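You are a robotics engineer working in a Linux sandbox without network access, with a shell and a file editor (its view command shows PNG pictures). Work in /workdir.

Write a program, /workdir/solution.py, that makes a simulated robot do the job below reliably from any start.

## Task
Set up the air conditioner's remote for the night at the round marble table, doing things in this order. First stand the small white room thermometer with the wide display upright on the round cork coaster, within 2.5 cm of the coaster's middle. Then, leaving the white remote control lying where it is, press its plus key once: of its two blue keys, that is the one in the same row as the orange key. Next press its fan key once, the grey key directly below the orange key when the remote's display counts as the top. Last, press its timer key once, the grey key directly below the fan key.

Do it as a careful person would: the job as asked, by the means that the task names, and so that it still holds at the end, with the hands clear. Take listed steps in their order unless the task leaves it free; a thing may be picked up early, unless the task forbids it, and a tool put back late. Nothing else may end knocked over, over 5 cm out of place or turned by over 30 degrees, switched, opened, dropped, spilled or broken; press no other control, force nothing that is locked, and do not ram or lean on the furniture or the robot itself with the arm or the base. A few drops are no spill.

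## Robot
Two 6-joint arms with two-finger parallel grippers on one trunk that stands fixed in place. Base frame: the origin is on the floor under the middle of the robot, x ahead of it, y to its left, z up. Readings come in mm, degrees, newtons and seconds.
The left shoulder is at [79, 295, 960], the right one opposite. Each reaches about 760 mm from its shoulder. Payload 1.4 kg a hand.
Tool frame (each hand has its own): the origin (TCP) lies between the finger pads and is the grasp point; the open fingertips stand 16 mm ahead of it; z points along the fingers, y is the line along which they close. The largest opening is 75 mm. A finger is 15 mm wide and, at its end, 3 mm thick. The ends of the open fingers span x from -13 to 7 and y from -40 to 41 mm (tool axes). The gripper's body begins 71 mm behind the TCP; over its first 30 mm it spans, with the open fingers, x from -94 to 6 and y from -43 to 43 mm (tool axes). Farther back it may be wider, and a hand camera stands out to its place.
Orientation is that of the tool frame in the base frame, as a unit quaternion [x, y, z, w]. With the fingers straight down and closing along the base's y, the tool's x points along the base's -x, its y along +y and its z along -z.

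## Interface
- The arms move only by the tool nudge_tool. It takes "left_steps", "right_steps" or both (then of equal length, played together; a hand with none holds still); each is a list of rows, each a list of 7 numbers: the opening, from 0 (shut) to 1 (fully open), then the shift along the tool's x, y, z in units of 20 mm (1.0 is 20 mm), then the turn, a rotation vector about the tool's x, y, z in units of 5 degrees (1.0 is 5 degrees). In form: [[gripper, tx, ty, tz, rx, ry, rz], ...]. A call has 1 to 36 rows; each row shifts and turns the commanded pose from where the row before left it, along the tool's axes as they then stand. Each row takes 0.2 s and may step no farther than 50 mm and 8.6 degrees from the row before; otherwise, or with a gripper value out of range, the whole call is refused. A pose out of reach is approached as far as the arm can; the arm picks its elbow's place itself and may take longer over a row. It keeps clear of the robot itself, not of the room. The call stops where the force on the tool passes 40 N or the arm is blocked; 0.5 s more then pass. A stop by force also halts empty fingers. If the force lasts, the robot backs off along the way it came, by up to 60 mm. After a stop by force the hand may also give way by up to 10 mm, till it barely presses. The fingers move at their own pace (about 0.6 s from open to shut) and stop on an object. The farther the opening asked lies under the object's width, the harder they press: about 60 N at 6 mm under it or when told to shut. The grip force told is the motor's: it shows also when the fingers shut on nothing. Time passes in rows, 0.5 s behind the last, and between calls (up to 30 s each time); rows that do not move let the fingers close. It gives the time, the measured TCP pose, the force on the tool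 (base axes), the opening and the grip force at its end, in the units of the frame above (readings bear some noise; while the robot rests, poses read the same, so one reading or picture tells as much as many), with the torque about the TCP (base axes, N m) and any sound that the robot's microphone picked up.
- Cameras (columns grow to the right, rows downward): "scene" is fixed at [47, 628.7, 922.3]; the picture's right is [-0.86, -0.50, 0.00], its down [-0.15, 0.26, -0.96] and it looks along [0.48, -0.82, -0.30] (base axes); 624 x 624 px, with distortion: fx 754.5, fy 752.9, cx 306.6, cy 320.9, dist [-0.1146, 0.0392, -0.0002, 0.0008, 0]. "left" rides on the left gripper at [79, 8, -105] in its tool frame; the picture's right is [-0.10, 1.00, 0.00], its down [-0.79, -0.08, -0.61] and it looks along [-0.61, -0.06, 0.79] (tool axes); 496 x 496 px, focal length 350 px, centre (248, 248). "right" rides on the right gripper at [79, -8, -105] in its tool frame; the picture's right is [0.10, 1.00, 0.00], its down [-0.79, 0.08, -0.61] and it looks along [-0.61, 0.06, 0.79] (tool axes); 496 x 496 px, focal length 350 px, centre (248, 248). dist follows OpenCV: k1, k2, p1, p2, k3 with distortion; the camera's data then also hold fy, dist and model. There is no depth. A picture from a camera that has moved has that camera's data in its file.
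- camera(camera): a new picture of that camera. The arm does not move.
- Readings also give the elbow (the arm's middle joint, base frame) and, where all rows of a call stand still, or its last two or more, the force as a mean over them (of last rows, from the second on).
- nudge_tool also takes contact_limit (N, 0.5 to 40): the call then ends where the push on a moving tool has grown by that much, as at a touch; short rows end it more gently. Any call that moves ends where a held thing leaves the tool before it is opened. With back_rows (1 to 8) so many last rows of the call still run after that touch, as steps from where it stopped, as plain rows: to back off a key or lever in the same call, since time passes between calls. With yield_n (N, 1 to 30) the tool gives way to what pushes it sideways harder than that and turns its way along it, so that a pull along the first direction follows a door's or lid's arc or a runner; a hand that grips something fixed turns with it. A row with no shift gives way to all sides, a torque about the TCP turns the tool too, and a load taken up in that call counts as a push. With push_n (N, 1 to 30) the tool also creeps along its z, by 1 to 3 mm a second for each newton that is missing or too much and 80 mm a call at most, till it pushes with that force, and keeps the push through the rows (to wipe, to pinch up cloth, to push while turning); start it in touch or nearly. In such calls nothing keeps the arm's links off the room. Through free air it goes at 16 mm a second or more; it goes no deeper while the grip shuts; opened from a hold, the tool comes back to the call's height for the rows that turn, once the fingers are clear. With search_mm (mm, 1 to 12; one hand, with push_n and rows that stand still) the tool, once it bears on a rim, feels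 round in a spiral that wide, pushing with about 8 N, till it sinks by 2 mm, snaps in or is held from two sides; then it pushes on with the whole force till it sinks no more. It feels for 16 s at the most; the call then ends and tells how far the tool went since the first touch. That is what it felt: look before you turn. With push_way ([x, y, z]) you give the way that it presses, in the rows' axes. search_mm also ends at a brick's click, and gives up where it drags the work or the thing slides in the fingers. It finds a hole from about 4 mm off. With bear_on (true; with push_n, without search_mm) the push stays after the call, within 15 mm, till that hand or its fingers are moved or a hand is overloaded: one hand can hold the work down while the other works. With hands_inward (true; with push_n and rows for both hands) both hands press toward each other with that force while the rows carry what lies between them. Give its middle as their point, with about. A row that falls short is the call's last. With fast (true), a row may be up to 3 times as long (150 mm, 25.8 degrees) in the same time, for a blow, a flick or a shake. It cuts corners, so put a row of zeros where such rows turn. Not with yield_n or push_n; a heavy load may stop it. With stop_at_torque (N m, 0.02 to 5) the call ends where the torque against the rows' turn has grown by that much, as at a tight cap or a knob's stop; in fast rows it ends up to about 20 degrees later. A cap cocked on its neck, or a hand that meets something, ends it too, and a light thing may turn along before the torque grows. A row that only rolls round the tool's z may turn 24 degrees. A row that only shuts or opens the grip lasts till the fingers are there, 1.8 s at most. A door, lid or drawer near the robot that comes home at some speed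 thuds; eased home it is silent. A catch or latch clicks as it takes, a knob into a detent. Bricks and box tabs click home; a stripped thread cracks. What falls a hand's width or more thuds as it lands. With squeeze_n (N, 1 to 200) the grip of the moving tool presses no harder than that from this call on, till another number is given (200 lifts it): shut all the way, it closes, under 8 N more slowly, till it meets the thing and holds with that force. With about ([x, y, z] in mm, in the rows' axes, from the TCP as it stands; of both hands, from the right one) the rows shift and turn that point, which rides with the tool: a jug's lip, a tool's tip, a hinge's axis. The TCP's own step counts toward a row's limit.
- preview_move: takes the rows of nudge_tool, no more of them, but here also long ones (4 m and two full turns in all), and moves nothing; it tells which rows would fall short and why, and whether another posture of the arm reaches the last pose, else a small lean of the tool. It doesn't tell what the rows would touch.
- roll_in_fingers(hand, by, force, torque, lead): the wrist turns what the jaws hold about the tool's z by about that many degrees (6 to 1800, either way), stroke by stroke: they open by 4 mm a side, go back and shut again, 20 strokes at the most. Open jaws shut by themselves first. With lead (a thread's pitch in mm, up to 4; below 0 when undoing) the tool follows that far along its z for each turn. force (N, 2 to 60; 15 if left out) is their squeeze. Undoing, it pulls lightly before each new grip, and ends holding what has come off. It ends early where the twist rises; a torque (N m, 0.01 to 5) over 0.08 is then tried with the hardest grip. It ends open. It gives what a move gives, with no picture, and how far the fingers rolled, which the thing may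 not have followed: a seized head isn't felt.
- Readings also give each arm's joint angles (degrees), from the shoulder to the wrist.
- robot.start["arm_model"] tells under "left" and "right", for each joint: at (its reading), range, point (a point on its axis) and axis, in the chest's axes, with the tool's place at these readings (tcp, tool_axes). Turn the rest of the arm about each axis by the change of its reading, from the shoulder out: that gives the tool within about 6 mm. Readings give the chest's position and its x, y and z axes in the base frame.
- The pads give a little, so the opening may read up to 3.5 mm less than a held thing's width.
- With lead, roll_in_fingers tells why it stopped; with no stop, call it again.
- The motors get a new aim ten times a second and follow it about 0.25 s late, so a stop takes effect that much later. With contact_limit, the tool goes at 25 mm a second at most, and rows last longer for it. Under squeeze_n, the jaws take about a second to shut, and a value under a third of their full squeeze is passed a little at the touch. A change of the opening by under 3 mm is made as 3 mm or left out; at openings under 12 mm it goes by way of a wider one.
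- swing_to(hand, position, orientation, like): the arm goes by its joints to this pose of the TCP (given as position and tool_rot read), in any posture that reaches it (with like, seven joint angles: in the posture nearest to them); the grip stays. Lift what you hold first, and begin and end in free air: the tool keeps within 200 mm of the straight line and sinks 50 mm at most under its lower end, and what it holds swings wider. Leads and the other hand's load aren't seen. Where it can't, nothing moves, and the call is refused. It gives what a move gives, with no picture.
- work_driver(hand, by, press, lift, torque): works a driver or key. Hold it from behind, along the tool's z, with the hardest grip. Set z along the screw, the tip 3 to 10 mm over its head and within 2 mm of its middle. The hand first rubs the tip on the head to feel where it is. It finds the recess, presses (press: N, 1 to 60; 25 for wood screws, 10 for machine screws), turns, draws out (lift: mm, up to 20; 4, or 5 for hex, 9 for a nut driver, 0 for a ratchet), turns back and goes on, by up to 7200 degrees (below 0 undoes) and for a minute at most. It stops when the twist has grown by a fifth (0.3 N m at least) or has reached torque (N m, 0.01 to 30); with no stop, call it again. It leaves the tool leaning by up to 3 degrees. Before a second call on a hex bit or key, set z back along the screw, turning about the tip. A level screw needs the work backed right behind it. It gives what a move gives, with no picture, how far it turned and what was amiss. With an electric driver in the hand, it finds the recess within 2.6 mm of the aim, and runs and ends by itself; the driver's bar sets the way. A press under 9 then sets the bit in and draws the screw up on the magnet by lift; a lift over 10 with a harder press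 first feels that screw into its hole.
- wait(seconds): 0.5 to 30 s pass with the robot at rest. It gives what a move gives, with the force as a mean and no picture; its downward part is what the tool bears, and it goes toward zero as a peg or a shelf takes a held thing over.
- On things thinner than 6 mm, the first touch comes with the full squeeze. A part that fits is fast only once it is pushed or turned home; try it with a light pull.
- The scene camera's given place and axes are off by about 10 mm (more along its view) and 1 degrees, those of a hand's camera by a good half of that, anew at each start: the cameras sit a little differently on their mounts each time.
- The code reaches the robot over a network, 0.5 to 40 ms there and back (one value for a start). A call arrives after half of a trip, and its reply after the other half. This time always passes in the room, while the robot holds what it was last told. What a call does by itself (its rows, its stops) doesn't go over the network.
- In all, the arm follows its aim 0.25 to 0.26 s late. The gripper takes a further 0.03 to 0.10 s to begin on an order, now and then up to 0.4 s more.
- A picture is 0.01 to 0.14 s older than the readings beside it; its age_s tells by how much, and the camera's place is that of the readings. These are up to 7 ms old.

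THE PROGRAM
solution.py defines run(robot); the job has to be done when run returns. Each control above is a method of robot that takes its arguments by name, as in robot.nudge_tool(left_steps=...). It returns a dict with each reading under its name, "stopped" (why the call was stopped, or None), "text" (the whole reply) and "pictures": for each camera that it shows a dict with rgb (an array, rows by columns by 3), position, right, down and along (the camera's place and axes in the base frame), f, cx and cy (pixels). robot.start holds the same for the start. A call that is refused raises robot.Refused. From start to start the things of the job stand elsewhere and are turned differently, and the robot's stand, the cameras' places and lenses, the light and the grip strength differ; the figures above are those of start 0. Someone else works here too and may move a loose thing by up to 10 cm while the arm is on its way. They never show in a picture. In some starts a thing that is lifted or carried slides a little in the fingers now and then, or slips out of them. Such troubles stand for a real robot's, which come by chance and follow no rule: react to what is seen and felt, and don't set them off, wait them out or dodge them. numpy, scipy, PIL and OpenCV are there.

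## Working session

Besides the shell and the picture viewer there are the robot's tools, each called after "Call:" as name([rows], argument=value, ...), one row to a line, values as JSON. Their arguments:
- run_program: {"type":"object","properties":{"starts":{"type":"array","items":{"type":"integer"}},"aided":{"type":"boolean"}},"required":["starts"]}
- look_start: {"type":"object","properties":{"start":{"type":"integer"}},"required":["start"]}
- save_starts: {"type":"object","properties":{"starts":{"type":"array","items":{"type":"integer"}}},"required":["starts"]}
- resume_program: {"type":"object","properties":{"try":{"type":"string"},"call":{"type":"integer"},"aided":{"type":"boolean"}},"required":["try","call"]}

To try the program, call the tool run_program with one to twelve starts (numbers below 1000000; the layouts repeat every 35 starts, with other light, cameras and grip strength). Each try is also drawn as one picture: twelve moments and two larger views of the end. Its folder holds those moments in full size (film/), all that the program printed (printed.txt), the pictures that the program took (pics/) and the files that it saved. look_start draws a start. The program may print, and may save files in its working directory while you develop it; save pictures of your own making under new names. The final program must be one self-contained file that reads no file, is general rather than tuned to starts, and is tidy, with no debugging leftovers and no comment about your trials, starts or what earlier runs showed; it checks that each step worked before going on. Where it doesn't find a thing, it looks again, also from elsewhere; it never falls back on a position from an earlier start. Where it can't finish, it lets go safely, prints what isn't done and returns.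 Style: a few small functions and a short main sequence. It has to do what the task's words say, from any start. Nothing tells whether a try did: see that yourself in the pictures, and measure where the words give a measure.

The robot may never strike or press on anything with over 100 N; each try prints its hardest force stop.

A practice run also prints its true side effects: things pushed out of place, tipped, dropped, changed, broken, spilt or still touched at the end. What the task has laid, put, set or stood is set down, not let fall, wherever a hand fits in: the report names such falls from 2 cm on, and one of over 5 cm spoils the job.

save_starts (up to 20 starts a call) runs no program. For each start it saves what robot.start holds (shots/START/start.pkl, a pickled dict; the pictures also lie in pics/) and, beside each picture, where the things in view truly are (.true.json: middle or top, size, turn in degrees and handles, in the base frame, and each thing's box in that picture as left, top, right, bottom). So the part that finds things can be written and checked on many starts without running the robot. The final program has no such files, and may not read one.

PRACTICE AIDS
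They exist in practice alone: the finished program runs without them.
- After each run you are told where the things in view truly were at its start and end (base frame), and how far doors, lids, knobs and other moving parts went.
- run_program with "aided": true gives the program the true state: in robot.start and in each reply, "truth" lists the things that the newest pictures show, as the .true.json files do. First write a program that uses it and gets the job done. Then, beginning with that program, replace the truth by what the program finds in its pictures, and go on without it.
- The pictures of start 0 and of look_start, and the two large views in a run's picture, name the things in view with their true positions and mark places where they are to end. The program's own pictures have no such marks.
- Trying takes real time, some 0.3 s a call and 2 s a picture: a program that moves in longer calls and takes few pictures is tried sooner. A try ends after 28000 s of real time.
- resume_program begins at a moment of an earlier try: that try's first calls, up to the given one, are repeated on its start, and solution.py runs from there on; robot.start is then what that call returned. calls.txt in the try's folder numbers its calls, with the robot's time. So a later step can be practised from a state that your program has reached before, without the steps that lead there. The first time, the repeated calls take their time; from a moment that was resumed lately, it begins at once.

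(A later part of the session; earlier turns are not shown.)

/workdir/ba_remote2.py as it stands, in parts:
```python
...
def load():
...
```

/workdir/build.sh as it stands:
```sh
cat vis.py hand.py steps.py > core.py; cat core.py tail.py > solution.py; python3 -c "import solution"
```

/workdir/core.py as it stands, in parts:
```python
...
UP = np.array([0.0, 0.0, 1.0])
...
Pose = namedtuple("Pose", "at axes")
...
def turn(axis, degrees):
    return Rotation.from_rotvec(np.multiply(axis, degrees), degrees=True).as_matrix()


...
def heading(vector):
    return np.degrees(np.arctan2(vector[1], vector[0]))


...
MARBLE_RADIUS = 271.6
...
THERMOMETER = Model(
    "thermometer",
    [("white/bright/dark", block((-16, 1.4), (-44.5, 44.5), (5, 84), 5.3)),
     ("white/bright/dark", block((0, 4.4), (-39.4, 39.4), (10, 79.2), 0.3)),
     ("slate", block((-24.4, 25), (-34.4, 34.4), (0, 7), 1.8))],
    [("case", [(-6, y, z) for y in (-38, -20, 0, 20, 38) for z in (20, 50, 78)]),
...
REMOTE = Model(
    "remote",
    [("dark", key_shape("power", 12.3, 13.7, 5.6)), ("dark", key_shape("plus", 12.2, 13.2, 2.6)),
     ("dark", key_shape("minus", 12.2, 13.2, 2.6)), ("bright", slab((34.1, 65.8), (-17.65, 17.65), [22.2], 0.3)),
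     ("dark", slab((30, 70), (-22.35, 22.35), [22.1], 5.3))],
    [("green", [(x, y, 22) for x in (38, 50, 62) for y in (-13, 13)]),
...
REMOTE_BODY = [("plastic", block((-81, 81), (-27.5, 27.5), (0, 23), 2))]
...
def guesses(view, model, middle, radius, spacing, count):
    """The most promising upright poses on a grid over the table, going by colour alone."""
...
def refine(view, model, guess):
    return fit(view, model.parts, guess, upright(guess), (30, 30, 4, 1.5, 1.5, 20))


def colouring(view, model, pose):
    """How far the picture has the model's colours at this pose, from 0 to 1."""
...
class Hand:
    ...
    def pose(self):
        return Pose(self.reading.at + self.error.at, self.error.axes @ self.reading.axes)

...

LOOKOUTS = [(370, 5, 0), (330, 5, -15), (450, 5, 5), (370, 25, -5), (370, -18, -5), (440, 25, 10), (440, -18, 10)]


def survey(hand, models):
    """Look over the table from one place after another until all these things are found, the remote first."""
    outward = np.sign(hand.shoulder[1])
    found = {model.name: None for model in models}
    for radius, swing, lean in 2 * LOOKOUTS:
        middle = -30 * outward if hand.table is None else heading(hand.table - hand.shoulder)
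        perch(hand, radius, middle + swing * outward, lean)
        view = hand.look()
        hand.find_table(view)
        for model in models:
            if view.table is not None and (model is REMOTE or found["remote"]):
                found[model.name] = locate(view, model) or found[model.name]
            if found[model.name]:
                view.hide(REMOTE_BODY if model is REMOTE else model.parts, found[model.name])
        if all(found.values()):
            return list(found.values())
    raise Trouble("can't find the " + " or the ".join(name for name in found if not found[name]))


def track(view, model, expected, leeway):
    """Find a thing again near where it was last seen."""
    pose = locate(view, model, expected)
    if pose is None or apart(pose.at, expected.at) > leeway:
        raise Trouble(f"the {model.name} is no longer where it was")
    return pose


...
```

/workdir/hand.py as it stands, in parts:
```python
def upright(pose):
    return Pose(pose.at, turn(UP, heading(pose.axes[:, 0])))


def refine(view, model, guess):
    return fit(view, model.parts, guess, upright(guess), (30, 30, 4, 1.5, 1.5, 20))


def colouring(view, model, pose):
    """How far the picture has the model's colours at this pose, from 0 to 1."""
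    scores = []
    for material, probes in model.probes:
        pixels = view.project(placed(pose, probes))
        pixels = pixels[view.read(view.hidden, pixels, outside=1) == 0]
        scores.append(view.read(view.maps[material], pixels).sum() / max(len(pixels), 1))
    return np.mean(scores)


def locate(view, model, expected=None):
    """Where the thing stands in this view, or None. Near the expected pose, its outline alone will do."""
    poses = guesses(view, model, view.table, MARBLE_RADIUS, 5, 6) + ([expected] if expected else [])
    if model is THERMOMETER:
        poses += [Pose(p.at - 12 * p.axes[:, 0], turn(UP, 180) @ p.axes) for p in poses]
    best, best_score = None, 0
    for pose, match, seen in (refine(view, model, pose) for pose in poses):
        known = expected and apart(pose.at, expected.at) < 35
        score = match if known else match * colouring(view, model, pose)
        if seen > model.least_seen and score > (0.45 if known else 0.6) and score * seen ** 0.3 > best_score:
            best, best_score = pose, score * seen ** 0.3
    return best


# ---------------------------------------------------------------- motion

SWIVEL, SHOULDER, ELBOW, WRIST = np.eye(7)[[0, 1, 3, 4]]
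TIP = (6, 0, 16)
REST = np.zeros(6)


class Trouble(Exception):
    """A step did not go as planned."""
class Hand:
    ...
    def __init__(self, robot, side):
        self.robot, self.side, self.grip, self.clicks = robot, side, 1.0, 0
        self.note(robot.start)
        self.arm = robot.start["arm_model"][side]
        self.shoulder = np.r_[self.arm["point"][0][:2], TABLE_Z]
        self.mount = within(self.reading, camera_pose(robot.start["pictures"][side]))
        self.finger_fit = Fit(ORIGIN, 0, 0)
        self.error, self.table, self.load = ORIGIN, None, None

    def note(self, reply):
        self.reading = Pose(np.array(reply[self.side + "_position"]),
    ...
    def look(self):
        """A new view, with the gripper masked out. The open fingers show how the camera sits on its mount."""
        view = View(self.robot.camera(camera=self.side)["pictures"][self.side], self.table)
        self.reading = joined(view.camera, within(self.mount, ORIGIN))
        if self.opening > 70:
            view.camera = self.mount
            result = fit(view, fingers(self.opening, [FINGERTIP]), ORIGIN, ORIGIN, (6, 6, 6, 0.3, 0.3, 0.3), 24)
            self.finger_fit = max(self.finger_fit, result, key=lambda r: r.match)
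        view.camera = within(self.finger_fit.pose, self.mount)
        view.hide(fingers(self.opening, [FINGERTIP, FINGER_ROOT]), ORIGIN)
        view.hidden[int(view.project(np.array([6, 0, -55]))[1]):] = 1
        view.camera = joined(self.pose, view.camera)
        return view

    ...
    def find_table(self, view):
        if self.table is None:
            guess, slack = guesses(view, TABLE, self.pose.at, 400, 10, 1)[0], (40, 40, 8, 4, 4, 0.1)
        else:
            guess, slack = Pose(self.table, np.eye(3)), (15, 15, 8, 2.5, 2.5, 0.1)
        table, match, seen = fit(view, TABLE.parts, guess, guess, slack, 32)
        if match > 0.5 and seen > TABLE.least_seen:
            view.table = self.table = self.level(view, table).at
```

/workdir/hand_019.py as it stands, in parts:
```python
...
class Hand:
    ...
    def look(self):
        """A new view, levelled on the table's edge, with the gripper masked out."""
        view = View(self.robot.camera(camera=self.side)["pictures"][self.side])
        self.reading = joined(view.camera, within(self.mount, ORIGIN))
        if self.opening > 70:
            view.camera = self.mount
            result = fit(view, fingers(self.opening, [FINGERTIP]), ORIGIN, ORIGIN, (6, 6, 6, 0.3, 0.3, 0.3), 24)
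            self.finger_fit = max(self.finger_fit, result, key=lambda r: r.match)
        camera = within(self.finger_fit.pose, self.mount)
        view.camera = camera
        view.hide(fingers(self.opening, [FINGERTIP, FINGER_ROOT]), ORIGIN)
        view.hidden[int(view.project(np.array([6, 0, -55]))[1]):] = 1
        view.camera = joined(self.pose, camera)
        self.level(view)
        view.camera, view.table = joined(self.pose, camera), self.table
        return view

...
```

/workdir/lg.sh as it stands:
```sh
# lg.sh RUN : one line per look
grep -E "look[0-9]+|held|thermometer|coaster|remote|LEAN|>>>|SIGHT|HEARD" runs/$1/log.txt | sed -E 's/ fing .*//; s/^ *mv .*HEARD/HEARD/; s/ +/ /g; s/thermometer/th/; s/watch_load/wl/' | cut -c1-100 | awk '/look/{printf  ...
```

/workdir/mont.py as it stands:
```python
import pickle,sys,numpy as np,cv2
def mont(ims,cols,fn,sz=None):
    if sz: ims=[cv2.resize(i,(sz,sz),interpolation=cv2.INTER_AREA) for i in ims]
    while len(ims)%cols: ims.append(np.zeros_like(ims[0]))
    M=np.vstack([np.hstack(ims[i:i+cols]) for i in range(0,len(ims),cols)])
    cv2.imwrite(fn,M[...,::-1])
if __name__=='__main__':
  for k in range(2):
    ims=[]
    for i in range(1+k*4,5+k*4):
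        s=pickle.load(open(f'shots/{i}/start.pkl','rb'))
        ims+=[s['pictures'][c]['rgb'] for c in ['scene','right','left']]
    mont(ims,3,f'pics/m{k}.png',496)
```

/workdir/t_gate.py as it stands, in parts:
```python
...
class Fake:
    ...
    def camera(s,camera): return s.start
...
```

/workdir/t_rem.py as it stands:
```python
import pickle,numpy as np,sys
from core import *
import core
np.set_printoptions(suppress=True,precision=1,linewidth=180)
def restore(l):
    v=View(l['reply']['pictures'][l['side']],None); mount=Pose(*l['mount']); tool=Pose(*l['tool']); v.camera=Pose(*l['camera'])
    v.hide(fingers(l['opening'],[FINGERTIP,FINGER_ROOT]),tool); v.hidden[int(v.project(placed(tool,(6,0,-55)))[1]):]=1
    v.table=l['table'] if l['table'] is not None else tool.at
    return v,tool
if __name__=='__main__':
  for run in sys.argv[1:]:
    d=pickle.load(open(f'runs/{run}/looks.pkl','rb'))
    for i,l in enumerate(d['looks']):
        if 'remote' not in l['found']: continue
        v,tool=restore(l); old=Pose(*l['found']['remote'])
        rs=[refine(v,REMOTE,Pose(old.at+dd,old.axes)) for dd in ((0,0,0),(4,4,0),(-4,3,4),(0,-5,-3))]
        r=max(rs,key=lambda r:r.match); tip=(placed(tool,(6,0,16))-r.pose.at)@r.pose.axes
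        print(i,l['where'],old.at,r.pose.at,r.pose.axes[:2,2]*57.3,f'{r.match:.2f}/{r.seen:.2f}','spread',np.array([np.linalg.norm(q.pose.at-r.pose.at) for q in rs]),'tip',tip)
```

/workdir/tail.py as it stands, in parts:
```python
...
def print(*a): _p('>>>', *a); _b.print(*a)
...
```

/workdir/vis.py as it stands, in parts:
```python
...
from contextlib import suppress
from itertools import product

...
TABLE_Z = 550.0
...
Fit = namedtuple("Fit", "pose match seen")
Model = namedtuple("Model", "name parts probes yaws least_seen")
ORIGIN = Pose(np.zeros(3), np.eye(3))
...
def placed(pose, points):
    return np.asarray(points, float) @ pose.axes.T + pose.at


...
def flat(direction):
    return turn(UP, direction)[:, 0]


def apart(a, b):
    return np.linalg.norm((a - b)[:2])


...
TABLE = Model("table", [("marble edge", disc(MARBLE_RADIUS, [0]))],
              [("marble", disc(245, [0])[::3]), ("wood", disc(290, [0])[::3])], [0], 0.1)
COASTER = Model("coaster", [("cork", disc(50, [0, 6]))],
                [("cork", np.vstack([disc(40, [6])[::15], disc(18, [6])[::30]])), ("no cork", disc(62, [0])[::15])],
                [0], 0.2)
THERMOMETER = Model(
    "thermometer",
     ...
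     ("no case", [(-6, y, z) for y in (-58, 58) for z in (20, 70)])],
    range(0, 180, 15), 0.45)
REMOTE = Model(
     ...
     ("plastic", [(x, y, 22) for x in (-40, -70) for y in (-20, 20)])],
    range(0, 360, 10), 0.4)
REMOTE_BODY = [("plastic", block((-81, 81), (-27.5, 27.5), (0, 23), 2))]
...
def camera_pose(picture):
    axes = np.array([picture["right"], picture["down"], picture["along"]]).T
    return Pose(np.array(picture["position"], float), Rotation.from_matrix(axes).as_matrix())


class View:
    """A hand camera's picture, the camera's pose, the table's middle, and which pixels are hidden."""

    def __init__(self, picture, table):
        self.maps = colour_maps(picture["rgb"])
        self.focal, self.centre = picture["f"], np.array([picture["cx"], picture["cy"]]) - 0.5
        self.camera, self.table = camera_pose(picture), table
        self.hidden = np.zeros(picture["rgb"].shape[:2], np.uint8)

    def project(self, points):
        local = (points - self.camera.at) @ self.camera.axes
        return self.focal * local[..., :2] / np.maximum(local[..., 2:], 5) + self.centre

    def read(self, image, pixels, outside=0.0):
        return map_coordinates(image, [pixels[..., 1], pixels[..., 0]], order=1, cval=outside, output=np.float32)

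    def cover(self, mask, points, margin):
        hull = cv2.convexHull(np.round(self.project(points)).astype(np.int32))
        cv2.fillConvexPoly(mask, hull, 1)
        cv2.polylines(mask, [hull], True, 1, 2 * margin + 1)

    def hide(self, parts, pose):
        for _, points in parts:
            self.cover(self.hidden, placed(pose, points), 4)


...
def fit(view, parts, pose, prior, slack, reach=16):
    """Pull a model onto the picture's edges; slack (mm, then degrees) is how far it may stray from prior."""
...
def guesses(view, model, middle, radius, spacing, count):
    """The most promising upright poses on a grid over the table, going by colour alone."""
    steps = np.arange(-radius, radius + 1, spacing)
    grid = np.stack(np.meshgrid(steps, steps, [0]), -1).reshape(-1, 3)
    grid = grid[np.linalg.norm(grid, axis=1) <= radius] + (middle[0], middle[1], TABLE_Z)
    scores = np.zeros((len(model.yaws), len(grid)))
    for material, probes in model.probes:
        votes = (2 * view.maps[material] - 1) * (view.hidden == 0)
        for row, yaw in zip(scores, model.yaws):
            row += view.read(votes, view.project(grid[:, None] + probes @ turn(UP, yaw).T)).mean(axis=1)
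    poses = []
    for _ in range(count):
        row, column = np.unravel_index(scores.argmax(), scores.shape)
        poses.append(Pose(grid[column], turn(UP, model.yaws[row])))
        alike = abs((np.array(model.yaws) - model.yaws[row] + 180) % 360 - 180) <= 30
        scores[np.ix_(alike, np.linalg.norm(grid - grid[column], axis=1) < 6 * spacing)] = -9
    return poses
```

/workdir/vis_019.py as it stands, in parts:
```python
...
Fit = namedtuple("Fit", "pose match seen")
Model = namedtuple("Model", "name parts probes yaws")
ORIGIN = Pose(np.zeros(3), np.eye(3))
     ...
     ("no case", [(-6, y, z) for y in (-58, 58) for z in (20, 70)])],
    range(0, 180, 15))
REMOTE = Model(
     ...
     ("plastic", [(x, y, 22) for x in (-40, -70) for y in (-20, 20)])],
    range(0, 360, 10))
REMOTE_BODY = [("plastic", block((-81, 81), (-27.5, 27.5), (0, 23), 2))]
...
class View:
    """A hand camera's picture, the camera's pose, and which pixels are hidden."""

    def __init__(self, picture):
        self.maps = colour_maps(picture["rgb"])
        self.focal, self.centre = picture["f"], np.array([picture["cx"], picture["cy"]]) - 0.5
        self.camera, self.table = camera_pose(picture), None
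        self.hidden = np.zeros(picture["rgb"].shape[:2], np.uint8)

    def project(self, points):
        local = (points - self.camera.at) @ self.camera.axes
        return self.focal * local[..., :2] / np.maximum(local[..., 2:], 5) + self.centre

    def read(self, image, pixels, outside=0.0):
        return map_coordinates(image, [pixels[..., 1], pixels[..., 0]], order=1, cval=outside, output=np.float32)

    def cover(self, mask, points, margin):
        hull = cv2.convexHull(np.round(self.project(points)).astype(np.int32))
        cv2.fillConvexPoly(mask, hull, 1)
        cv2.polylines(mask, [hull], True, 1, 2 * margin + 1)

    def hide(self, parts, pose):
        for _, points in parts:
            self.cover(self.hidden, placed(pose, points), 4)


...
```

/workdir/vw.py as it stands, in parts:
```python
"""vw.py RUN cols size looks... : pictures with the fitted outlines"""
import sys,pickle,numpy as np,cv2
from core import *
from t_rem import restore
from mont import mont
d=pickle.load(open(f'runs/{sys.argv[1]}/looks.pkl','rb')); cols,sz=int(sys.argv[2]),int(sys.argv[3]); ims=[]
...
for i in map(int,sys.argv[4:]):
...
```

```bash
cd /workdir; sh lg.sh 022_start21 | sed -n '4,9p;19,26p'; sh lg.sh 020_start0 | grep -E " wl |stand_"; sh lg.sh 022_start20 | grep -E " wl |stand_" | tail -3;  grep -A16 "look1[34] left watch" runs/022_start20/log.txt | grep " mv" | tail -12 | cut -c1-110
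```

```text
 look2 left survey tcp [392.2 143.2 834.8] err [0. 0.] dz 0.0 | remote 0.99/0.76 at [445.7 -10. 549.7] yaw 4.1 up [ 0.1 -0.3] | th 0.75/0.58 at [398.2 179.4 545.9] yaw 179.7 up [-8.5 -0.1] | coaster 1.00/0.82 at [573.4 120.9 544.3] yaw -1.6 up [ 2.5 -0.8] |LEA
 look3 left grasp tcp [399.9 258.1 716.9] err [ 0.5 -1.5] dz -1.9 | th NONE ['0.60/0.39', '0.55/0.41', '0.51/0.46'] |>>> Starting over: the th is no longer where it was.
 look4 left survey tcp [386.7 128.1 841.5] err [ 0.5 -1.5] dz -1.9 | remote 0.99/0.83 at [445.3 -10.8 549.2] yaw 4.1 up [ 0.2 -0.3] | th 0.73/0.58 at [397.8 179.1 545.1] yaw 179.6 up [-8.4 -0.3] | coaster 1.00/0.84 at [573.8 119.8 542.5] yaw -2.5 up [ 2.2 -0.6
 look5 left grasp tcp [396.3 258. 710.8] err [ 0.3 -1.6] dz -1.9 | th 0.81/0.72 at [398.5 178.3 548.5] yaw -0.1 up [-0.1 0.2]
 look6 left grasp tcp [393.5 227.2 675.8] err [ 0.5 -1.5] dz -0.0 | th 0.77/0.72 at [397.1 177.4 549.6] yaw -0.0 up [0.1 0.1]
 look7 left grasp tcp [393.9 196.6 639.8] err [ 0.6 -1.6] dz 0.4 | th 0.74/0.72 at [396.5 176.5 549.5] yaw -0.2 up [-0. 0.4]
 look17 right hover tcp [498.4 -6.6 634.4] err [1. 3.7] dz -2.2 | remote NONE ['0.84/0.06', '0.33/1.00', '0.32/0.95'] |>>> Starting over: the remote is no longer where it was.
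 look18 right survey tcp [ 375.5 -104.7 843.8] err [1. 3.7] dz -2.2 | remote NONE ['1.00/0.52', '0.26/0.27', '0.00/0.07']
 look19 right survey tcp [ 342.6 -127.1 847. ] err [0.3 4. ] dz -3.1 | remote NONE ['0.23/0.55', '0.00/0.00', '0.00/0.00']
 look20 right survey tcp [440.9 -68. 837.7] err [0.8 3.9] dz -0.5 | remote 1.00/0.99 at [447.4 -4.5 550.8] yaw 1.9 up [-0.3 0.2]
 look21 right hover tcp [498.7 -2.1 634.5] err [0. 4.] dz -3.7 | remote 0.99/0.96 at [442.9 3.8 556.4] yaw 1.5 up [ 0.6 -0.8] |SIGHT plus 38.1 [-5.2 10.6 0. ] lean 25
 look22 right hover tcp [482.1 -1. 625.8] err [0. 4.] dz -3.7 | remote 1.00/1.00 at [439.8 1. 553.3] yaw 1.6 up [ 1. -0.4] |SIGHT plus 32.5 [1.6 0.3 0. ] lean 23
 look23 right hover tcp [475.4 -6.2 613.1] err [0. 4.] dz -3.7 | remote 1.00/0.90 at [443. 1.6 554.6] yaw 1.6 up [ 0.6 -0.6] |SIGHT plus 18.4 [ 1.7 -0.8 0. ] lean 21
 look24 right hover tcp [470.9 -9.8 605.1] err [0. 4.] dz -3.7 | remote 1.00/0.84 at [443.5 0.9 554.5] yaw 1.6 up [ 0.6 -0.6] |SIGHT plus 10.5 [ 0.7 -1.4 0. ] lean 21 |HEARD click 
 look10 left wl tcp [429.8 160.7 637.3] err [1.3 5.4] dz -4.9 | held 0.80/0.55 at [433.9 154. 573.4] up [ 1.3 -0.3] moved [-0.8 -0.8 -0.2]
 look11 left wl tcp [471.2 138.3 642.2] err [1.3 5.4] dz -4.9 | held 0.79/0.55 at [479.7 134.3 578.5] up [-0.4 -0. ] moved [-0. -0.1 -0.1]
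 look12 left wl tcp [503.1 116.3 638.3] err [1.3 5.4] dz -4.9 | held 0.81/0.55 at [511.2 116.4 574.9] up [ 0.4 -0.2] moved [-0.5 0.5 0.4]
 look13 left wl tcp [542.4 93.3 640.7] err [1.3 5.4] dz -4.9 | held 0.83/0.58 at [551.2 95.7 571.8] up [-0.5 0.5] moved [ 0.1 -0.4 -5.6] | coaster 1.00/0.43 at [626.2 67.7 552.6] yaw -3.4 up [ 2.2 -0.8]
 look14 left wl tcp [592.8 73. 645.2] err [1.3 5.4] dz -7.5 | held 0.89/0.58 at [601.4 76. 575.8] up [-0.1 -0. ] moved [ 0.6 -0.2 -0.4] | coaster 1.00/0.73 at [627.1 71. 552.8] yaw 0.6 up [ 2.9 -1.3]
 look15 left wl tcp [615.7 67.6 634.5] err [1.3 5.4] dz -10.3 | held 0.89/0.57 at [624.6 70.6 565.2] up [-0.2 -0.2] moved [ 0.2 -0. 0. ] | coaster 0.99/0.53 at [628.8 75. 551.1] yaw 6.9 up [ 2.8 -1.2]
 look16 left stand_th tcp [563.5 89.5 674.4] err [1.3 5.4] dz -11.4 | th 0.87/0.73 at [627.3 65.5 555.1] yaw 67.7 up [ 1.7 -0.8] | coaster 1.00/0.80 at [626.9 72. 547.8] yaw -1.6 up [ 2.9 -1.1]
 look13 left wl tcp [592.7 84. 630.8] err [ 2.3 -4.3] dz -0.5 | held 0.94/0.59 at [594.3 89.4 562.7] up [ 1.2 -0.3] moved [-0.2 0.1 0.2] | coaster 1.00/0.47 at [602.6 85.9 547.2] yaw -1.0 up [-0.9 1.1]
 look14 left wl tcp [598.2 81.7 631.2] err [ 2.3 -4.3] dz 2.3 | held 0.93/0.60 at [602.7 86. 563.2] up [-1.1 0.5] moved [ 0.2 -0.1 0.1] | coaster 1.00/0.41 at [602.3 86. 548.8] yaw 1.1 up [-1.5 1.2]
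 look15 left stand_th tcp [545.2 102.7 671.5] err [ 2.3 -4.3] dz 3.5 | th 0.91/0.75 at [612.5 83.5 560.3] yaw 68.2 up [-2.1 1.4] | coaster 0.99/0.82 at [605.2 86.2 552.5] yaw 0.0 up [-0.7 1. ]
    mv l n2 ~[-2.5  1.1 -4.2] -> [598.2  81.6 629.2] F [-0.2, 0.7, 0.7] w 19.4 el 58 t 43.8    
    mv l n2 ~[-0.  0. -3.] -> [595.5  82.8 623.7] F [-4.4, 2.4, 2.2] w 19.4 el 58 t 45.1    
    mv l n2 ~[ 0. -0. -3.] -> [597.7  81.9 623.1] F [-5.4, 2.5, 3.0] w 19.4 el 58 t 46.0    
    mv l n2 ~[ 0. -0. -3.] -> [599.8  80.9 622.8] F [-4.6, 1.9, 4.2] w 19.4 el 57 t 47.0    
    mv l n2 ~[ 0. -0. -3.] -> [602.3  80.4 622.5] F [-3.9, 1.8, 3.4] w 19.4 el 57 t 47.9    
    mv l n2 ~[ 0. -0. -3.] -> [603.7  80.3 622.1] F [-5.7, 3.0, 5.1] w 19.4 el 56 t 48.8    
    mv l n3 ~[0. 0. 0.] -> [602.2  80.7 618.1] F [-4.5, 2.6, 2.9] w 33.2 el 56 t 50.1    
    mv l n3 ~[0. 0. 0.] -> [603.1  80.6 618.4] F [-1.2, 0.9, 1.6] w 75.0 el 56 t 51.5    
    mv l n7 ~[-49.3  19.6  66.6] -> [545.8 102.7 668.5] F [5.5, -1.6, -3.2] w 75.0 el 86 t 53.4    
    mv l n3 ~[-0.3  0.1 28.5] -> [547.7 102.  699.1] F [2.5, -1.4, -2.4] w 75.0 el 88 t 56.0    
    mv l n11 ~[-123.5  158.3  202. ] -> [383.8 298.9 833.3] F [-0.2, 0.1, -1.3] w 75.0 el 97 t 58.7    
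    mv r n7 ~[-35.  150.2   1.2] -> [ 393.7 -142.9  844.8] F [-7.4, -3.4, -0.1] w 75.0 el 89 t 60.6    
```

```bash
cd /workdir; python3 vw.py 022_start21 4 380 2 3 5 16 17 18 19 21
```

```text
(no output)
```

View /workdir/pics/m.png

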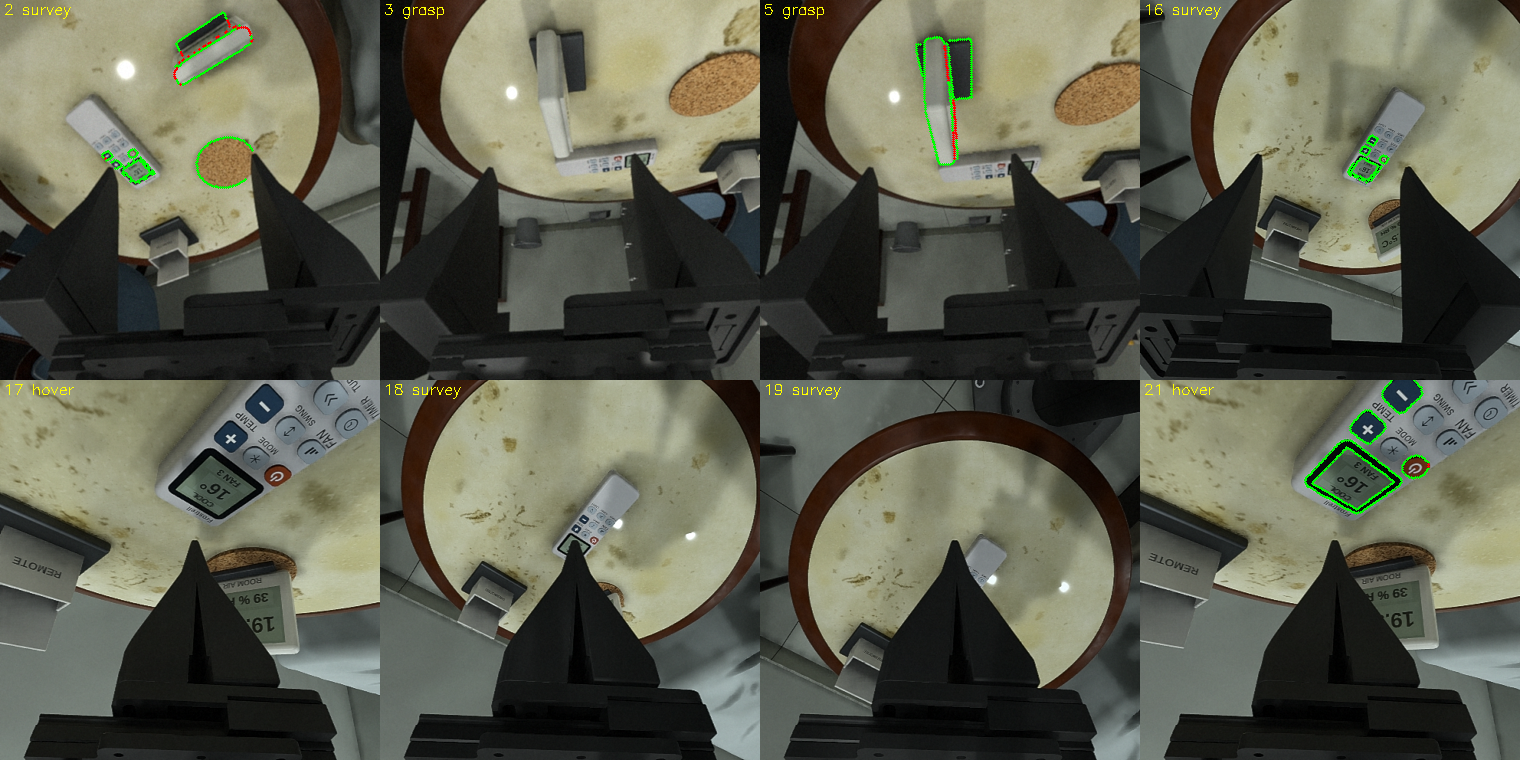

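```bash
cd /workdir; cat > t_dbg.py <<'E'
import pickle,sys,numpy as np,cv2
from core import *
from t_rem import restore
from mont import mont
d=pickle.load(open('runs/022_start21/looks.pkl','rb')); ims=[]
for i,M,mats in ((2,THERMOMETER,('case','no marble')),(3,THERMOMETER,('case','no marble')),(17,REMOTE,('green','slate'))):
    l=d['looks'][i]; v,tool=restore(l); v.table=np.array([495,18,550.])
    print('look',i)
    for g in guesses(v,M,v.table,MARBLE_RADIUS,5,6):
        for p in [g]+([Pose(g.at-12*g.axes[:,0],turn(UP,180)@g.axes)] if M is THERMOMETER else []):
            r=refine(v,M,p); print('  ',p.at,round(heading(p.axes[:,0])),'->',r.pose.at,round(heading(r.pose.axes[:,0])),r.pose.axes[:2,2]*57,f'{r.match:.2f}/{r.seen:.2f} col {colouring(v,M,r.pose):.2f}')
    ims+=[cv2.resize(np.dstack([(v.maps[m]*255).astype(np.uint8)]*3),(330,330)) for m in mats]
mont(ims,6,'pics/m.png')
E
python3 t_dbg.py | cut -c1-130
```

```text
look 2
   [398.4 176.4 550. ] 0 -> [396.3 180.1 555.3] 0 [0.1 0. ] 0.75/0.59 col 0.90
   [386.4 176.4 550. ] 180 -> [398.1 179.2 545.7] 180 [-8.3 -0.5] 0.77/0.57 col 1.00
   [673.4 -58.6 550. ] 0 -> [655.2 -43.9 546. ] 10 [0.3 0.3] 0.39/0.50 col 0.71
   [661.4 -58.6 550. ] 180 -> [657.2 -54.9 550.3] -175 [-0.5 -1. ] 0.51/0.51 col 0.89
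   [678.4 -58.6 550. ] 120 -> [663.8 -44.1 553.2] 105 [ 1.3 -0.6] 0.44/0.52 col 0.87
   [684.4 -69.  550. ] -60 -> [668.4 -59.6 552.7] -74 [1.3 0.1] 0.44/0.49 col 0.84
   [703.4 -78.6 550. ] 0 -> [723.5 -76.4 549.2] 19 [0.1 0.4] 0.44/0.40 col 0.82
   [691.4 -78.6 550. ] 180 -> [707.9 -80.3 549.4] -162 [0.6 0.5] 0.43/0.41 col 0.83
   [693.4 -73.6 550. ] 165 -> [708.1 -80.4 549.3] -162 [0.5 0.5] 0.43/0.41 col 0.83
   [705.  -76.7 550. ] -15 -> [724.3 -76.9 549. ] 18 [-0.   0.5] 0.44/0.40 col 0.82
   [743.4 -88.6 550. ] 15 -> [725.7 -77.9 548.3] 18 [-0.   0.6] 0.41/0.41 col 0.82
   [731.8 -91.7 550. ] -165 -> [ 745.6 -102.2  548.1] -170 [-0.1 -1.5] 0.78/0.34 col 0.98
look 3
   [413.4 -23.6 550. ] 75 -> [410.2 -16.2 541.7] 83 [0.7 1. ] 0.46/0.52 col 0.67
   [410.3 -35.2 550. ] -105 -> [407.3   5.8 551.5] -121 [ 0.7 -0.6] 0.39/0.50 col 0.65
   [673.4 -58.6 550. ] 0 -> [669.5 -43.6 549.5] -6 [-0.4 -0.3] 0.36/0.44 col 0.80
   [661.4 -58.6 550. ] 180 -> [652.6 -37.8 555.8] 175 [-1.8  2.3] 0.51/0.46 col 0.77
   [668.4 -43.6 550. ] 75 -> [673.4 -44.6 543.4] 71 [ 1.3 -0.4] 0.55/0.41 col 0.86
   [665.3 -55.2 550. ] -105 -> [660.5 -42.8 548.5] -113 [-0.2 -1.3] 0.42/0.43 col 0.85
   [483.4 -13.6 550. ] 120 -> [486.1 -11.9 544.4] 94 [-0.8  1.7] 0.60/0.39 col 0.66
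   [489.4 -24.  550. ] -60 -> [485.4   1.3 549.9] -59 [-0.3 -0.1] 0.37/0.41 col 0.62
   [383.4 -13.6 550. ] 60 -> [411.1 -10.2 545.6] 80 [-0.2  0.8] 0.45/0.52 col 0.67
   [377.4 -24.  550. ] -120 -> [407.4   9.  553.7] -123 [-0.2 -0.6] 0.36/0.50 col 0.66
   [378.4 166.4 550. ] 150 -> [378.3 180.1 549.1] 172 [ 5.2 -0. ] 0.35/0.70 col 0.60
   [388.8 160.4 550. ] -30 -> [398.1 179.3 548.6] 0 [ 0.  -0.1] 0.79/0.71 col 0.74
look 17
   [448.4   6.4 550. ] 0 -> [444.6   3.6 557.6] 1 [ 0.2 -1.7] 0.99/1.00 col 0.59
   [598.4 191.4 550. ] 60 -> [580.4 188.3 547.6] 43 [0.7 1. ] 0.30/0.57 col 0.67
   [613.4 161.4 550. ] 90 -> [617.4 160.3 550.2] 89 [0. 0.] 0.21/0.32 col 0.33
   [643.4 176.4 550. ] 130 -> [642.9 165.3 548.9] 120 [-0.1  0.3] 0.26/0.31 col 0.30
   [663.4 201.4 550. ] 150 -> [654.8 184.3 549.1] 148 [-0.2  0.1] 0.27/0.38 col 0.33
   [403.4  26.4 550. ] 160 -> [403.4  26.4 550. ] 160 [0. 0.] 0.00/0.00 col 0.33
```

View /workdir/pics/m.png

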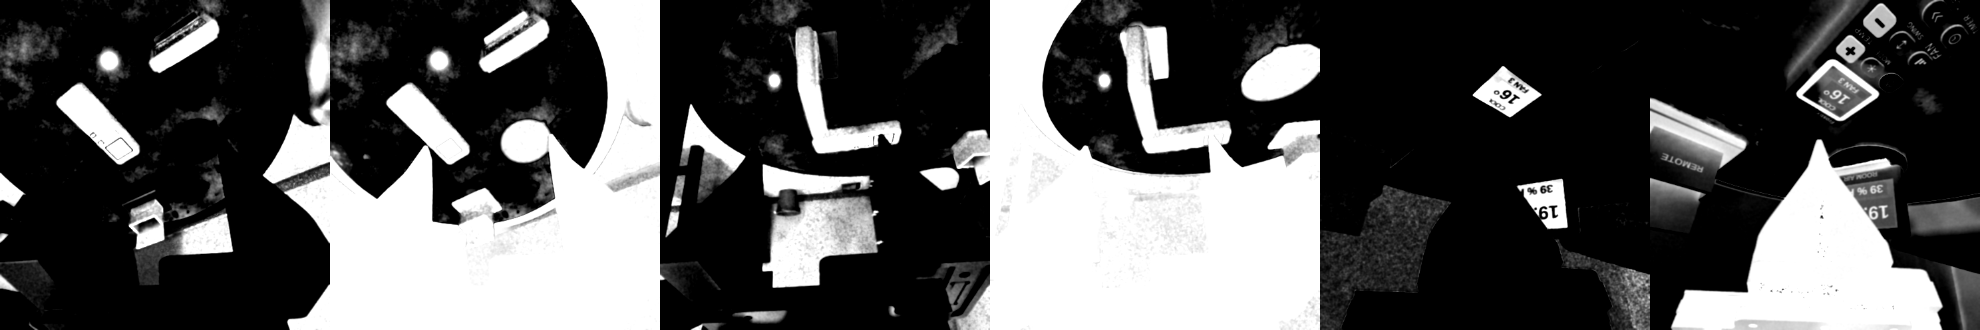

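```bash
cd /workdir; python3 - <<'E'
h=open('hand.py').read()
a=h.index('def refine'); b=h.index('# ---------------------------------------------------------------- motion')
h=h[:a]+'''def colouring(view, model, pose):
    """How far the picture has the model's colours at this pose, from 0 to 1."""
    scores = []
    for material, probes in model.probes:
        pixels = view.project(placed(pose, probes))
        pixels = pixels[view.read(view.hidden, pixels, outside=1) == 0]
        scores.append(view.read(view.maps[material], pixels).mean() if len(pixels) else 0.7)
    return np.mean(scores)


def locate(view, model, middle, radius, least_score, expected=None):
    """Where the thing stands in this view, within a radius of some place; None if it isn't seen there."""
    poses = guesses(view, model, middle, radius, np.clip(radius / 10, 2.5, 5), 3 if expected else 6)
    if model is THERMOMETER:
        poses += [Pose(p.at - 12 * p.axes[:, 0], turn(UP, 180) @ p.axes) for p in poses]
    best, best_rank = None, 0
    for guess in poses + ([upright(expected)] if expected else []):
        pose, match, seen = fit(view, model.parts, guess, guess, (30, 30, 4, 1.5, 1.5, 20))
        score = match * colouring(view, model, pose)
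        rank = score * seen ** 0.3 * pose.axes[2, 2] ** 25
        if score > least_score and seen > model.least_seen and apart(pose.at, middle) < radius and rank > best_rank:
            best, best_rank = pose, rank
    return best


'''+h[b:]
h=h.replace('''["pictures"][self.side], self.table)''','''["pictures"][self.side])''').replace("view.table = self.table = self.level","self.table = self.level")
h=h.replace("guesses(view, TABLE, self.pose.at, 400, 10, 1)[0]","guesses(view, TABLE, np.r_[self.pose.at[:2], TABLE_Z], 400, 10, 1)[0]")
open('hand.py','w').write(h)
v=open('vis.py').read()
v=v.replace("def __init__(self, picture, table):","def __init__(self, picture):").replace("self.camera, self.table = camera_pose(picture), table","self.camera = camera_pose(picture)")
v=v.replace("the camera's pose, the table's middle, and","the camera's pose, and").replace("+ (middle[0], middle[1], TABLE_Z)","+ middle")
v=v.replace("on a grid over the table,","on a level grid round a place,")
open('vis.py','w').write(v)
s=open('steps.py').read()
s=s.replace('''            if view.table is not None and (model is REMOTE or found["remote"]):
                found[model.name] = locate(view, model) or found[model.name]''','''            if hand.table is not None and (model is REMOTE or found["remote"]):
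                found[model.name] = locate(view, model, hand.table, MARBLE_RADIUS, 0.6) or found[model.name]''')
s=s.replace('''    pose = locate(view, model, expected)
    if pose is None or apart(pose.at, expected.at) > leeway:''','''    pose = locate(view, model, expected.at, leeway, 0.35, expected)
    if pose is None:''')
open('steps.py','w').write(s)
E
sed -i "s/\[l\['side'\]\],None)/[l['side']])/" t_rem.py; sh build.sh
cat > t_tr.py <<'E'
import pickle,sys,glob,numpy as np,time,collections
from multiprocessing import Pool
from core import *
import core
from t_rem import restore
M={'thermometer':THERMOMETER,'coaster':COASTER,'remote':REMOTE}
def one(f):
    rng=np.random.default_rng(1); d=pickle.load(open(f,'rb')); out=[]; nh=0
    for i,l in enumerate(d['looks']):
        if l['where'] in('survey','run'): continue
        if l['where']=='hover':
            nh+=1
            if nh%4!=1: continue
        v,tool=restore(l)
        for n,p in l['found'].items():
            p=Pose(*p)
            if l['where']=='watch_load' and n=='thermometer': v.hide(THERMOMETER.parts,p); continue
            col=colouring(v,M[n],p); m=fit(v,M[n].parts,p,p,(1,1,1,.2,.2,.2),3)
            for k in range(2):
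                a=rng.uniform(0,360); e=Pose(p.at+flat(a)*rng.uniform(8,22)+UP*rng.choice([-9,9]),turn(UP,rng.normal()*4)@p.axes)
                t=time.process_time(); r=locate(v,M[n],e.at,130 if l['where']=='watch_load' else 40,0.35,e); t=time.process_time()-t
                err=99 if r is None else np.linalg.norm((r.at-p.at)[:2])+(50 if n!='coaster' and r.axes[:,0]@p.axes[:,0]<.98 else 0)
                out.append((f.split('/')[1],i,l['where'],n,err,m.match,col,t))
            if n=='thermometer': v.hide(THERMOMETER.parts,p)
    return out
if __name__=='__main__':
    R=sum(Pool(2).map(one,sorted(glob.glob('runs/02[0-2]_*/looks.pkl'))),[]); G=collections.defaultdict(list)
    for r in R: G[r[2:4]].append(r)
    for k,g in G.items():
        a=np.array([x[4:] for x in g]); print(k,len(g),'err med %.1f'%np.median(a[:,0]),'>12:',(a[:,0]>12).sum(),'none',(a[:,0]==99).sum(),'min match %.2f col %.2f prod %.2f'%(a[:,1].min(),a[:,2].min(),(a[:,1]*a[:,2]).min()),'t %.2f'%a[:,3].mean(),[(x[0][4:],x[1],round(x[4])) for x in g if x[4]>12][:6])
E
OMP_NUM_THREADS=1 timeout 570 python3 t_tr.py
```

```text
('grasp', 'thermometer') 138 err med 0.1 >12: 13 none 13 min match 0.63 col 0.60 prod 0.40 t 0.54 [('start4', 9, 99), ('start4', 9, 99), ('start8', 12, 99), ('start8', 12, 99), ('start13', 8, 99), ('start13', 8, 99)]
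('watch_load', 'coaster') 118 err med 0.1 >12: 6 none 0 min match 0.65 col 0.81 prod 0.55 t 0.11 [('start4', 13, 18), ('start4', 13, 13), ('start7', 10, 13), ('start10', 10, 14), ('start16', 11, 22), ('start22', 10, 13)]
('stand_thermometer', 'thermometer') 34 err med 0.2 >12: 5 none 5 min match 0.67 col 0.62 prod 0.42 t 0.51 [('start11', 17, 99), ('start15', 14, 99), ('start16', 15, 99), ('start20', 15, 99), ('start21', 15, 99)]
('stand_thermometer', 'coaster') 34 err med 0.1 >12: 0 none 0 min match 0.99 col 0.88 prod 0.88 t 0.10 []
('hover', 'remote') 106 err med 0.2 >12: 1 none 1 min match 0.98 col 0.78 prod 0.78 t 0.24 [('start9', 16, 99)]
```

```bash
cd /workdir; python3 - <<'E'
h=open('hand.py').read()
h=h.replace('''        pose, match, seen = fit(view, model.parts, guess, guess, (30, 30, 4, 1.5, 1.5, 20))
''','''        pose, match, seen = fit(view, model.parts, guess, guess, (30, 30, 5, 2, 2, 20), reach)
''')
h=h.replace('''    best, best_rank = None, 0
''','''    reach = np.clip(16 * view.focal / np.linalg.norm(middle - view.camera.at), 16, 32)
    best, best_rank = None, 0
''')
open('hand.py','w').write(h)
E
sh build.sh; OMP_NUM_THREADS=1 timeout 570 python3 t_tr.py
```

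```text
('grasp', 'thermometer') 138 err med 0.1 >12: 7 none 7 min match 0.63 col 0.60 prod 0.40 t 0.62 [('start8', 12, 99), ('start8', 12, 99), ('start13', 8, 99), ('start13', 8, 99), ('start16', 7, 99), ('start19', 6, 99)]
('watch_load', 'coaster') 118 err med 0.1 >12: 6 none 0 min match 0.65 col 0.81 prod 0.55 t 0.12 [('start4', 13, 17), ('start4', 13, 12), ('start7', 10, 12), ('start16', 11, 23), ('start18', 12, 21), ('start22', 10, 13)]
('stand_thermometer', 'thermometer') 34 err med 0.1 >12: 2 none 2 min match 0.67 col 0.62 prod 0.42 t 0.56 [('start15', 14, 99), ('start16', 15, 99)]
('stand_thermometer', 'coaster') 34 err med 0.1 >12: 0 none 0 min match 0.99 col 0.88 prod 0.88 t 0.11 []
('hover', 'remote') 106 err med 0.1 >12: 0 none 0 min match 0.98 col 0.78 prod 0.78 t 0.27 []
```

```bash
cd /workdir; cat > t_sv.py <<'E'
import pickle,sys,glob,numpy as np,time,collections
from multiprocessing import Pool
from core import *
from t_rem import restore
def one(f):
    d=pickle.load(open(f,'rb')); out=[]; L=d['looks']
    rem=[Pose(*l['found']['remote']) for l in L if 'remote' in l['found']][0]; tab=np.r_[rem.at[:2]+(47,31),550]
    for i,l in enumerate(L):
        if l['where']!='survey': continue
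        v,tool=restore(l); s=f"{f.split('/')[1][4:]} {i} {l['side'][0]}"
        for m in (REMOTE,THERMOMETER,COASTER):
            p=locate(v,m,tab,MARBLE_RADIUS,0.6); old=l['found'].get(m.name)
            if p is None: s+=f' | {m.name[:2]} -'+('(LOST)' if old else ''); 
            else:
                s+=f' | {m.name[:2]} {p.at[0]:.0f},{p.at[1]:.0f}'+(f' y{heading(p.axes[:,0]):.0f}' if m is not COASTER else '')+('' if old else '(new)'); v.hide(REMOTE_BODY if m is REMOTE else m.parts,p)
            if m is REMOTE and p is None: break
        if '(' in s or 'th -' in s and ' l ' in s: out.append(s)
    return out
if __name__=='__main__':
    print('\n'.join(sum(Pool(2).map(one,sorted(glob.glob('runs/02[0-2]_*/looks.pkl'))),[])))
E
OMP_NUM_THREADS=1 timeout 570 python3 t_sv.py
```

```text
start0 3 l | re 481,-76 y1 | th - | co 623,59
start0 4 l | re 486,-74 y1 | th - | co 630,59
start0 17 r | re 497,-63 y2 | th 638,72 y70(new) | co 635,77(new)
start4 3 l | re 486,-65 y2 | th - | co 653,104
start4 4 l | re 490,-63 y2 | th - | co 661,104
start8 2 l | re 435,-60 y5(new) | th 368,82 y0(new) | co 604,67(new)
start8 6 l | re 447,-58 y4 | th - | co 615,71
start8 7 l | re 446,-57 y4 | th - | co 615,72
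start8 20 r | re 450,-64 y-0 | th 633,57 y64(new) | co 626,53(new)
start9 2 l | re 387,-15 y1 | th - | co 480,130
start11 3 l | re 490,-67 y4 | th - | co 583,86
start11 4 l | re 492,-68 y4 | th - | co 586,84
start13 16 r | re 494,-107 y4 | th 640,45 y67(new) | co 637,46(new)
start16 16 r | re 496,-59 y3 | th 656,67 y70(new) | co 653,65(new)
start18 4 l | re 445,-63 y4 | th - | co 662,53
start19 2 l | re -(LOST)
start19 14 r | re 446,-112 y2 | th 619,33 y62(new) | co 616,34(new)
start21 18 r | re 449,-5 y2(new) | th - | co -
```

```bash
cd /workdir; cat > t_dbg.py <<'E'
import pickle,sys,numpy as np,cv2
from core import *
from t_rem import restore
from mont import mont
ims=[]
for r,i,M in (('022_start19',2,REMOTE),('020_start0',3,THERMOMETER),('020_start4',4,THERMOMETER),('021_start11',3,THERMOMETER),('020_start9',2,THERMOMETER)):
    L=pickle.load(open(f'runs/{r}/looks.pkl','rb'))['looks']; l=L[i]; v,tool=restore(l)
    rem=[Pose(*l['found']['remote']) for l in L if 'remote' in l['found']][0]; tab=np.r_[rem.at[:2]+(47,31),550]
    if M is not REMOTE: v.hide(REMOTE_BODY,Pose(*l['found']['remote']))
    print(r)
    for g in guesses(v,M,tab,MARBLE_RADIUS,5,6)[:3]:
        q=fit(v,M.parts,g,g,(30,30,5,2,2,20)); print('  ',g.at,round(heading(g.axes[:,0])),'->',q.pose.at,round(heading(q.pose.axes[:,0])),f'{q.match:.2f}/{q.seen:.2f} col {colouring(v,M,q.pose):.2f}')
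    im=l['reply']['pictures'][l['side']]['rgb'].copy(); im[v.hidden>0,0]=120; ims.append(cv2.resize(im,(330,330)))
mont(ims,5,'pics/m.png')
E
python3 t_dbg.py | cut -c1-130; sh lg.sh 022_start19 | sed -n 4,5p
```

```text
022_start19
   [ 445.6 -118.8  550. ] 0 -> [ 445.2 -118.5  549.9] 4 0.90/0.40 col 0.79
   [ 375.6 -173.8  550. ] -110 -> [ 403.  -158.4  549.8] -107 0.06/0.65 col 0.51
   [ 490.6 -108.8  550. ] 10 -> [ 490.6 -108.8  550. ] 10 0.00/0.00 col 0.80
020_start0
   [431.6 153.5 550. ] 0 -> [429.6 148.9 552.9] -3 0.95/0.44 col 0.90
   [426.6 148.5 550. ] 165 -> [427.2 145.4 546.3] 162 0.33/0.46 col 0.74
   [436.6 188.5 550. ] 30 -> [437.5 159.2 550.9] 18 0.30/0.44 col 0.59
020_start4
   [ 716.5 -120.4  550. ] 0 -> [ 695.  -105.5  543.3] 10 0.42/0.49 col 0.68
   [ 701.5 -120.4  550. ] 165 -> [ 698.9 -116.6  550.7] -177 0.48/0.51 col 0.92
   [ 741.5 -140.4  550. ] 0 -> [ 763.9 -139.1  547.5] 16 0.42/0.50 col 0.82
021_start11
   [455.5 132.5 550. ] 0 -> [458.3 126.8 549.6] 0 0.90/0.40 col 0.87
   [465.5 122.5 550. ] 165 -> [470.3 111.1 551.3] 180 0.41/0.43 col 0.67
   [470.5 122.5 550. ] 60 -> [469.2 105.6 550.3] 41 0.15/0.53 col 0.65
020_start9
   [612.9 -65.7 550. ] 105 -> [605.2 -50.3 550.2] 85 0.45/0.52 col 0.85
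   [622.9 -80.7 550. ] 0 -> [648.4 -86.7 547.3] 16 0.41/0.51 col 0.77
   [ 672.9 -110.7  550. ] 0 -> [652.3 -90.4 545.7] 15 0.38/0.52 col 0.75
 look2 left survey tcp [392.8 145.6 833.2] err [0. 0.] dz 0.0 | remote 0.88/0.42 at [ 445.2 -118.2 550.1] yaw 4.3 up [-0. -0.] | th 0.93/0.49 at [483.6 60. 552.9] yaw 0.2 up [ 1.2 -0.5] | coaster 1.00/1.00 at [610.9 31.4 544.4] yaw 1.8 up [ 1.9 -1.3] |LEAN 43.
 look3 left grasp tcp [484.2 156. 707.6] err [2.7 3.4] dz -0.8 | th 0.76/0.74 at [486.9 64.5 551.1] yaw 0.3 up [-0.2 -1.4]
```

View /workdir/pics/m.png

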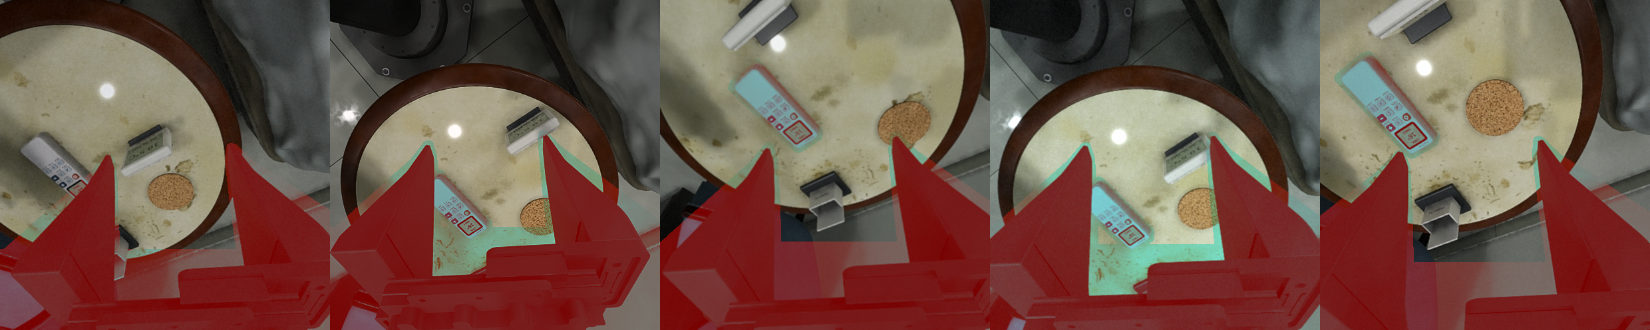

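```bash
cd /workdir; python3 - <<'E'
v=open('vis.py').read()
v=v.replace('"name parts probes yaws least_seen"','"name parts probes yaws"').replace(', [0], 0.1)',', [0])').replace(',\n                [0], 0.2)',', [0])').replace('range(0, 180, 15), 0.45)','range(0, 180, 15))').replace('range(0, 360, 10), 0.4)','range(0, 360, 10))')
v=v.replace("from itertools import product","from itertools import cycle, islice, product")
open('vis.py','w').write(v)
h=open('hand.py').read()
h=h.replace("score = match * colouring(view, model, pose)\n","score = match * colouring(view, model, pose) * min(1, 2 * seen)\n").replace(" and seen > model.least_seen","").replace("TABLE.least_seen","0.1")
h=h.replace('''REST = np.zeros(6)
''','''REST = np.zeros(6)
# Places to look from: distance from the shoulder, outward swing from the table's middle, and the hand's lean.
LOOKOUTS = [(370, 5, 0), (330, 5, -15), (450, 5, 5), (370, 25, -5), (370, -18, -5), (440, 25, 10), (440, -18, 10)]
''').replace('''        self.error, self.table, self.load = ORIGIN, None, None
''','''        self.error, self.table, self.load = ORIGIN, None, None
        self.lookouts = cycle(LOOKOUTS)
''')
open('hand.py','w').write(h)
s=open('steps.py').read()
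s=s.replace('''LOOKOUTS = [(370, 5, 0), (330, 5, -15), (450, 5, 5), (370, 25, -5), (370, -18, -5), (440, 25, 10), (440, -18, 10)]


''','').replace("in 2 * LOOKOUTS:","in islice(hand.lookouts, 2 * len(LOOKOUTS)):")
open('steps.py','w').write(s)
E
sh build.sh
cat > t_hold.py <<'E'
import pickle,glob,numpy as np
from core import *
from t_rem import restore
R={}
for f in sorted(glob.glob('runs/02[0-2]_*/looks.pkl')):
    for l in [l for l in pickle.load(open(f,'rb'))['looks'] if l['where']=='watch_load'][::3]:
        v,tool=restore(l); p=Pose(*l['found']['thermometer'])
        for dz in (0,6,10,14,18,25):
            e=Pose(p.at+UP*dz,p.axes); r=fit(v,THERMOMETER.parts,e,e,(8,8,8,5,5,5),32)
            R.setdefault(dz,[]).append((np.linalg.norm(r.pose.at-p.at),r.match,r.seen))
for dz,a in R.items():
    a=np.array(a); ok=a[:,0]<4; print(dz,'converged',ok.sum(),'of',len(a),'min match ok %.2f'%(a[ok,1].min() if ok.any() else 0),'bad:',np.round(a[~ok][np.argsort(-a[~ok,1])][:5,:2],2).tolist())
E
python3 t_hold.py
```

```text
0 converged 42 of 42 min match ok 0.67 bad: []
6 converged 42 of 42 min match ok 0.67 bad: []
10 converged 42 of 42 min match ok 0.67 bad: []
14 converged 42 of 42 min match ok 0.68 bad: []
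18 converged 42 of 42 min match ok 0.69 bad: []
25 converged 35 of 42 min match ok 0.76 bad: [[12.71, 0.5], [7.58, 0.49], [11.07, 0.46], [8.57, 0.38], [24.24, 0.29]]
```

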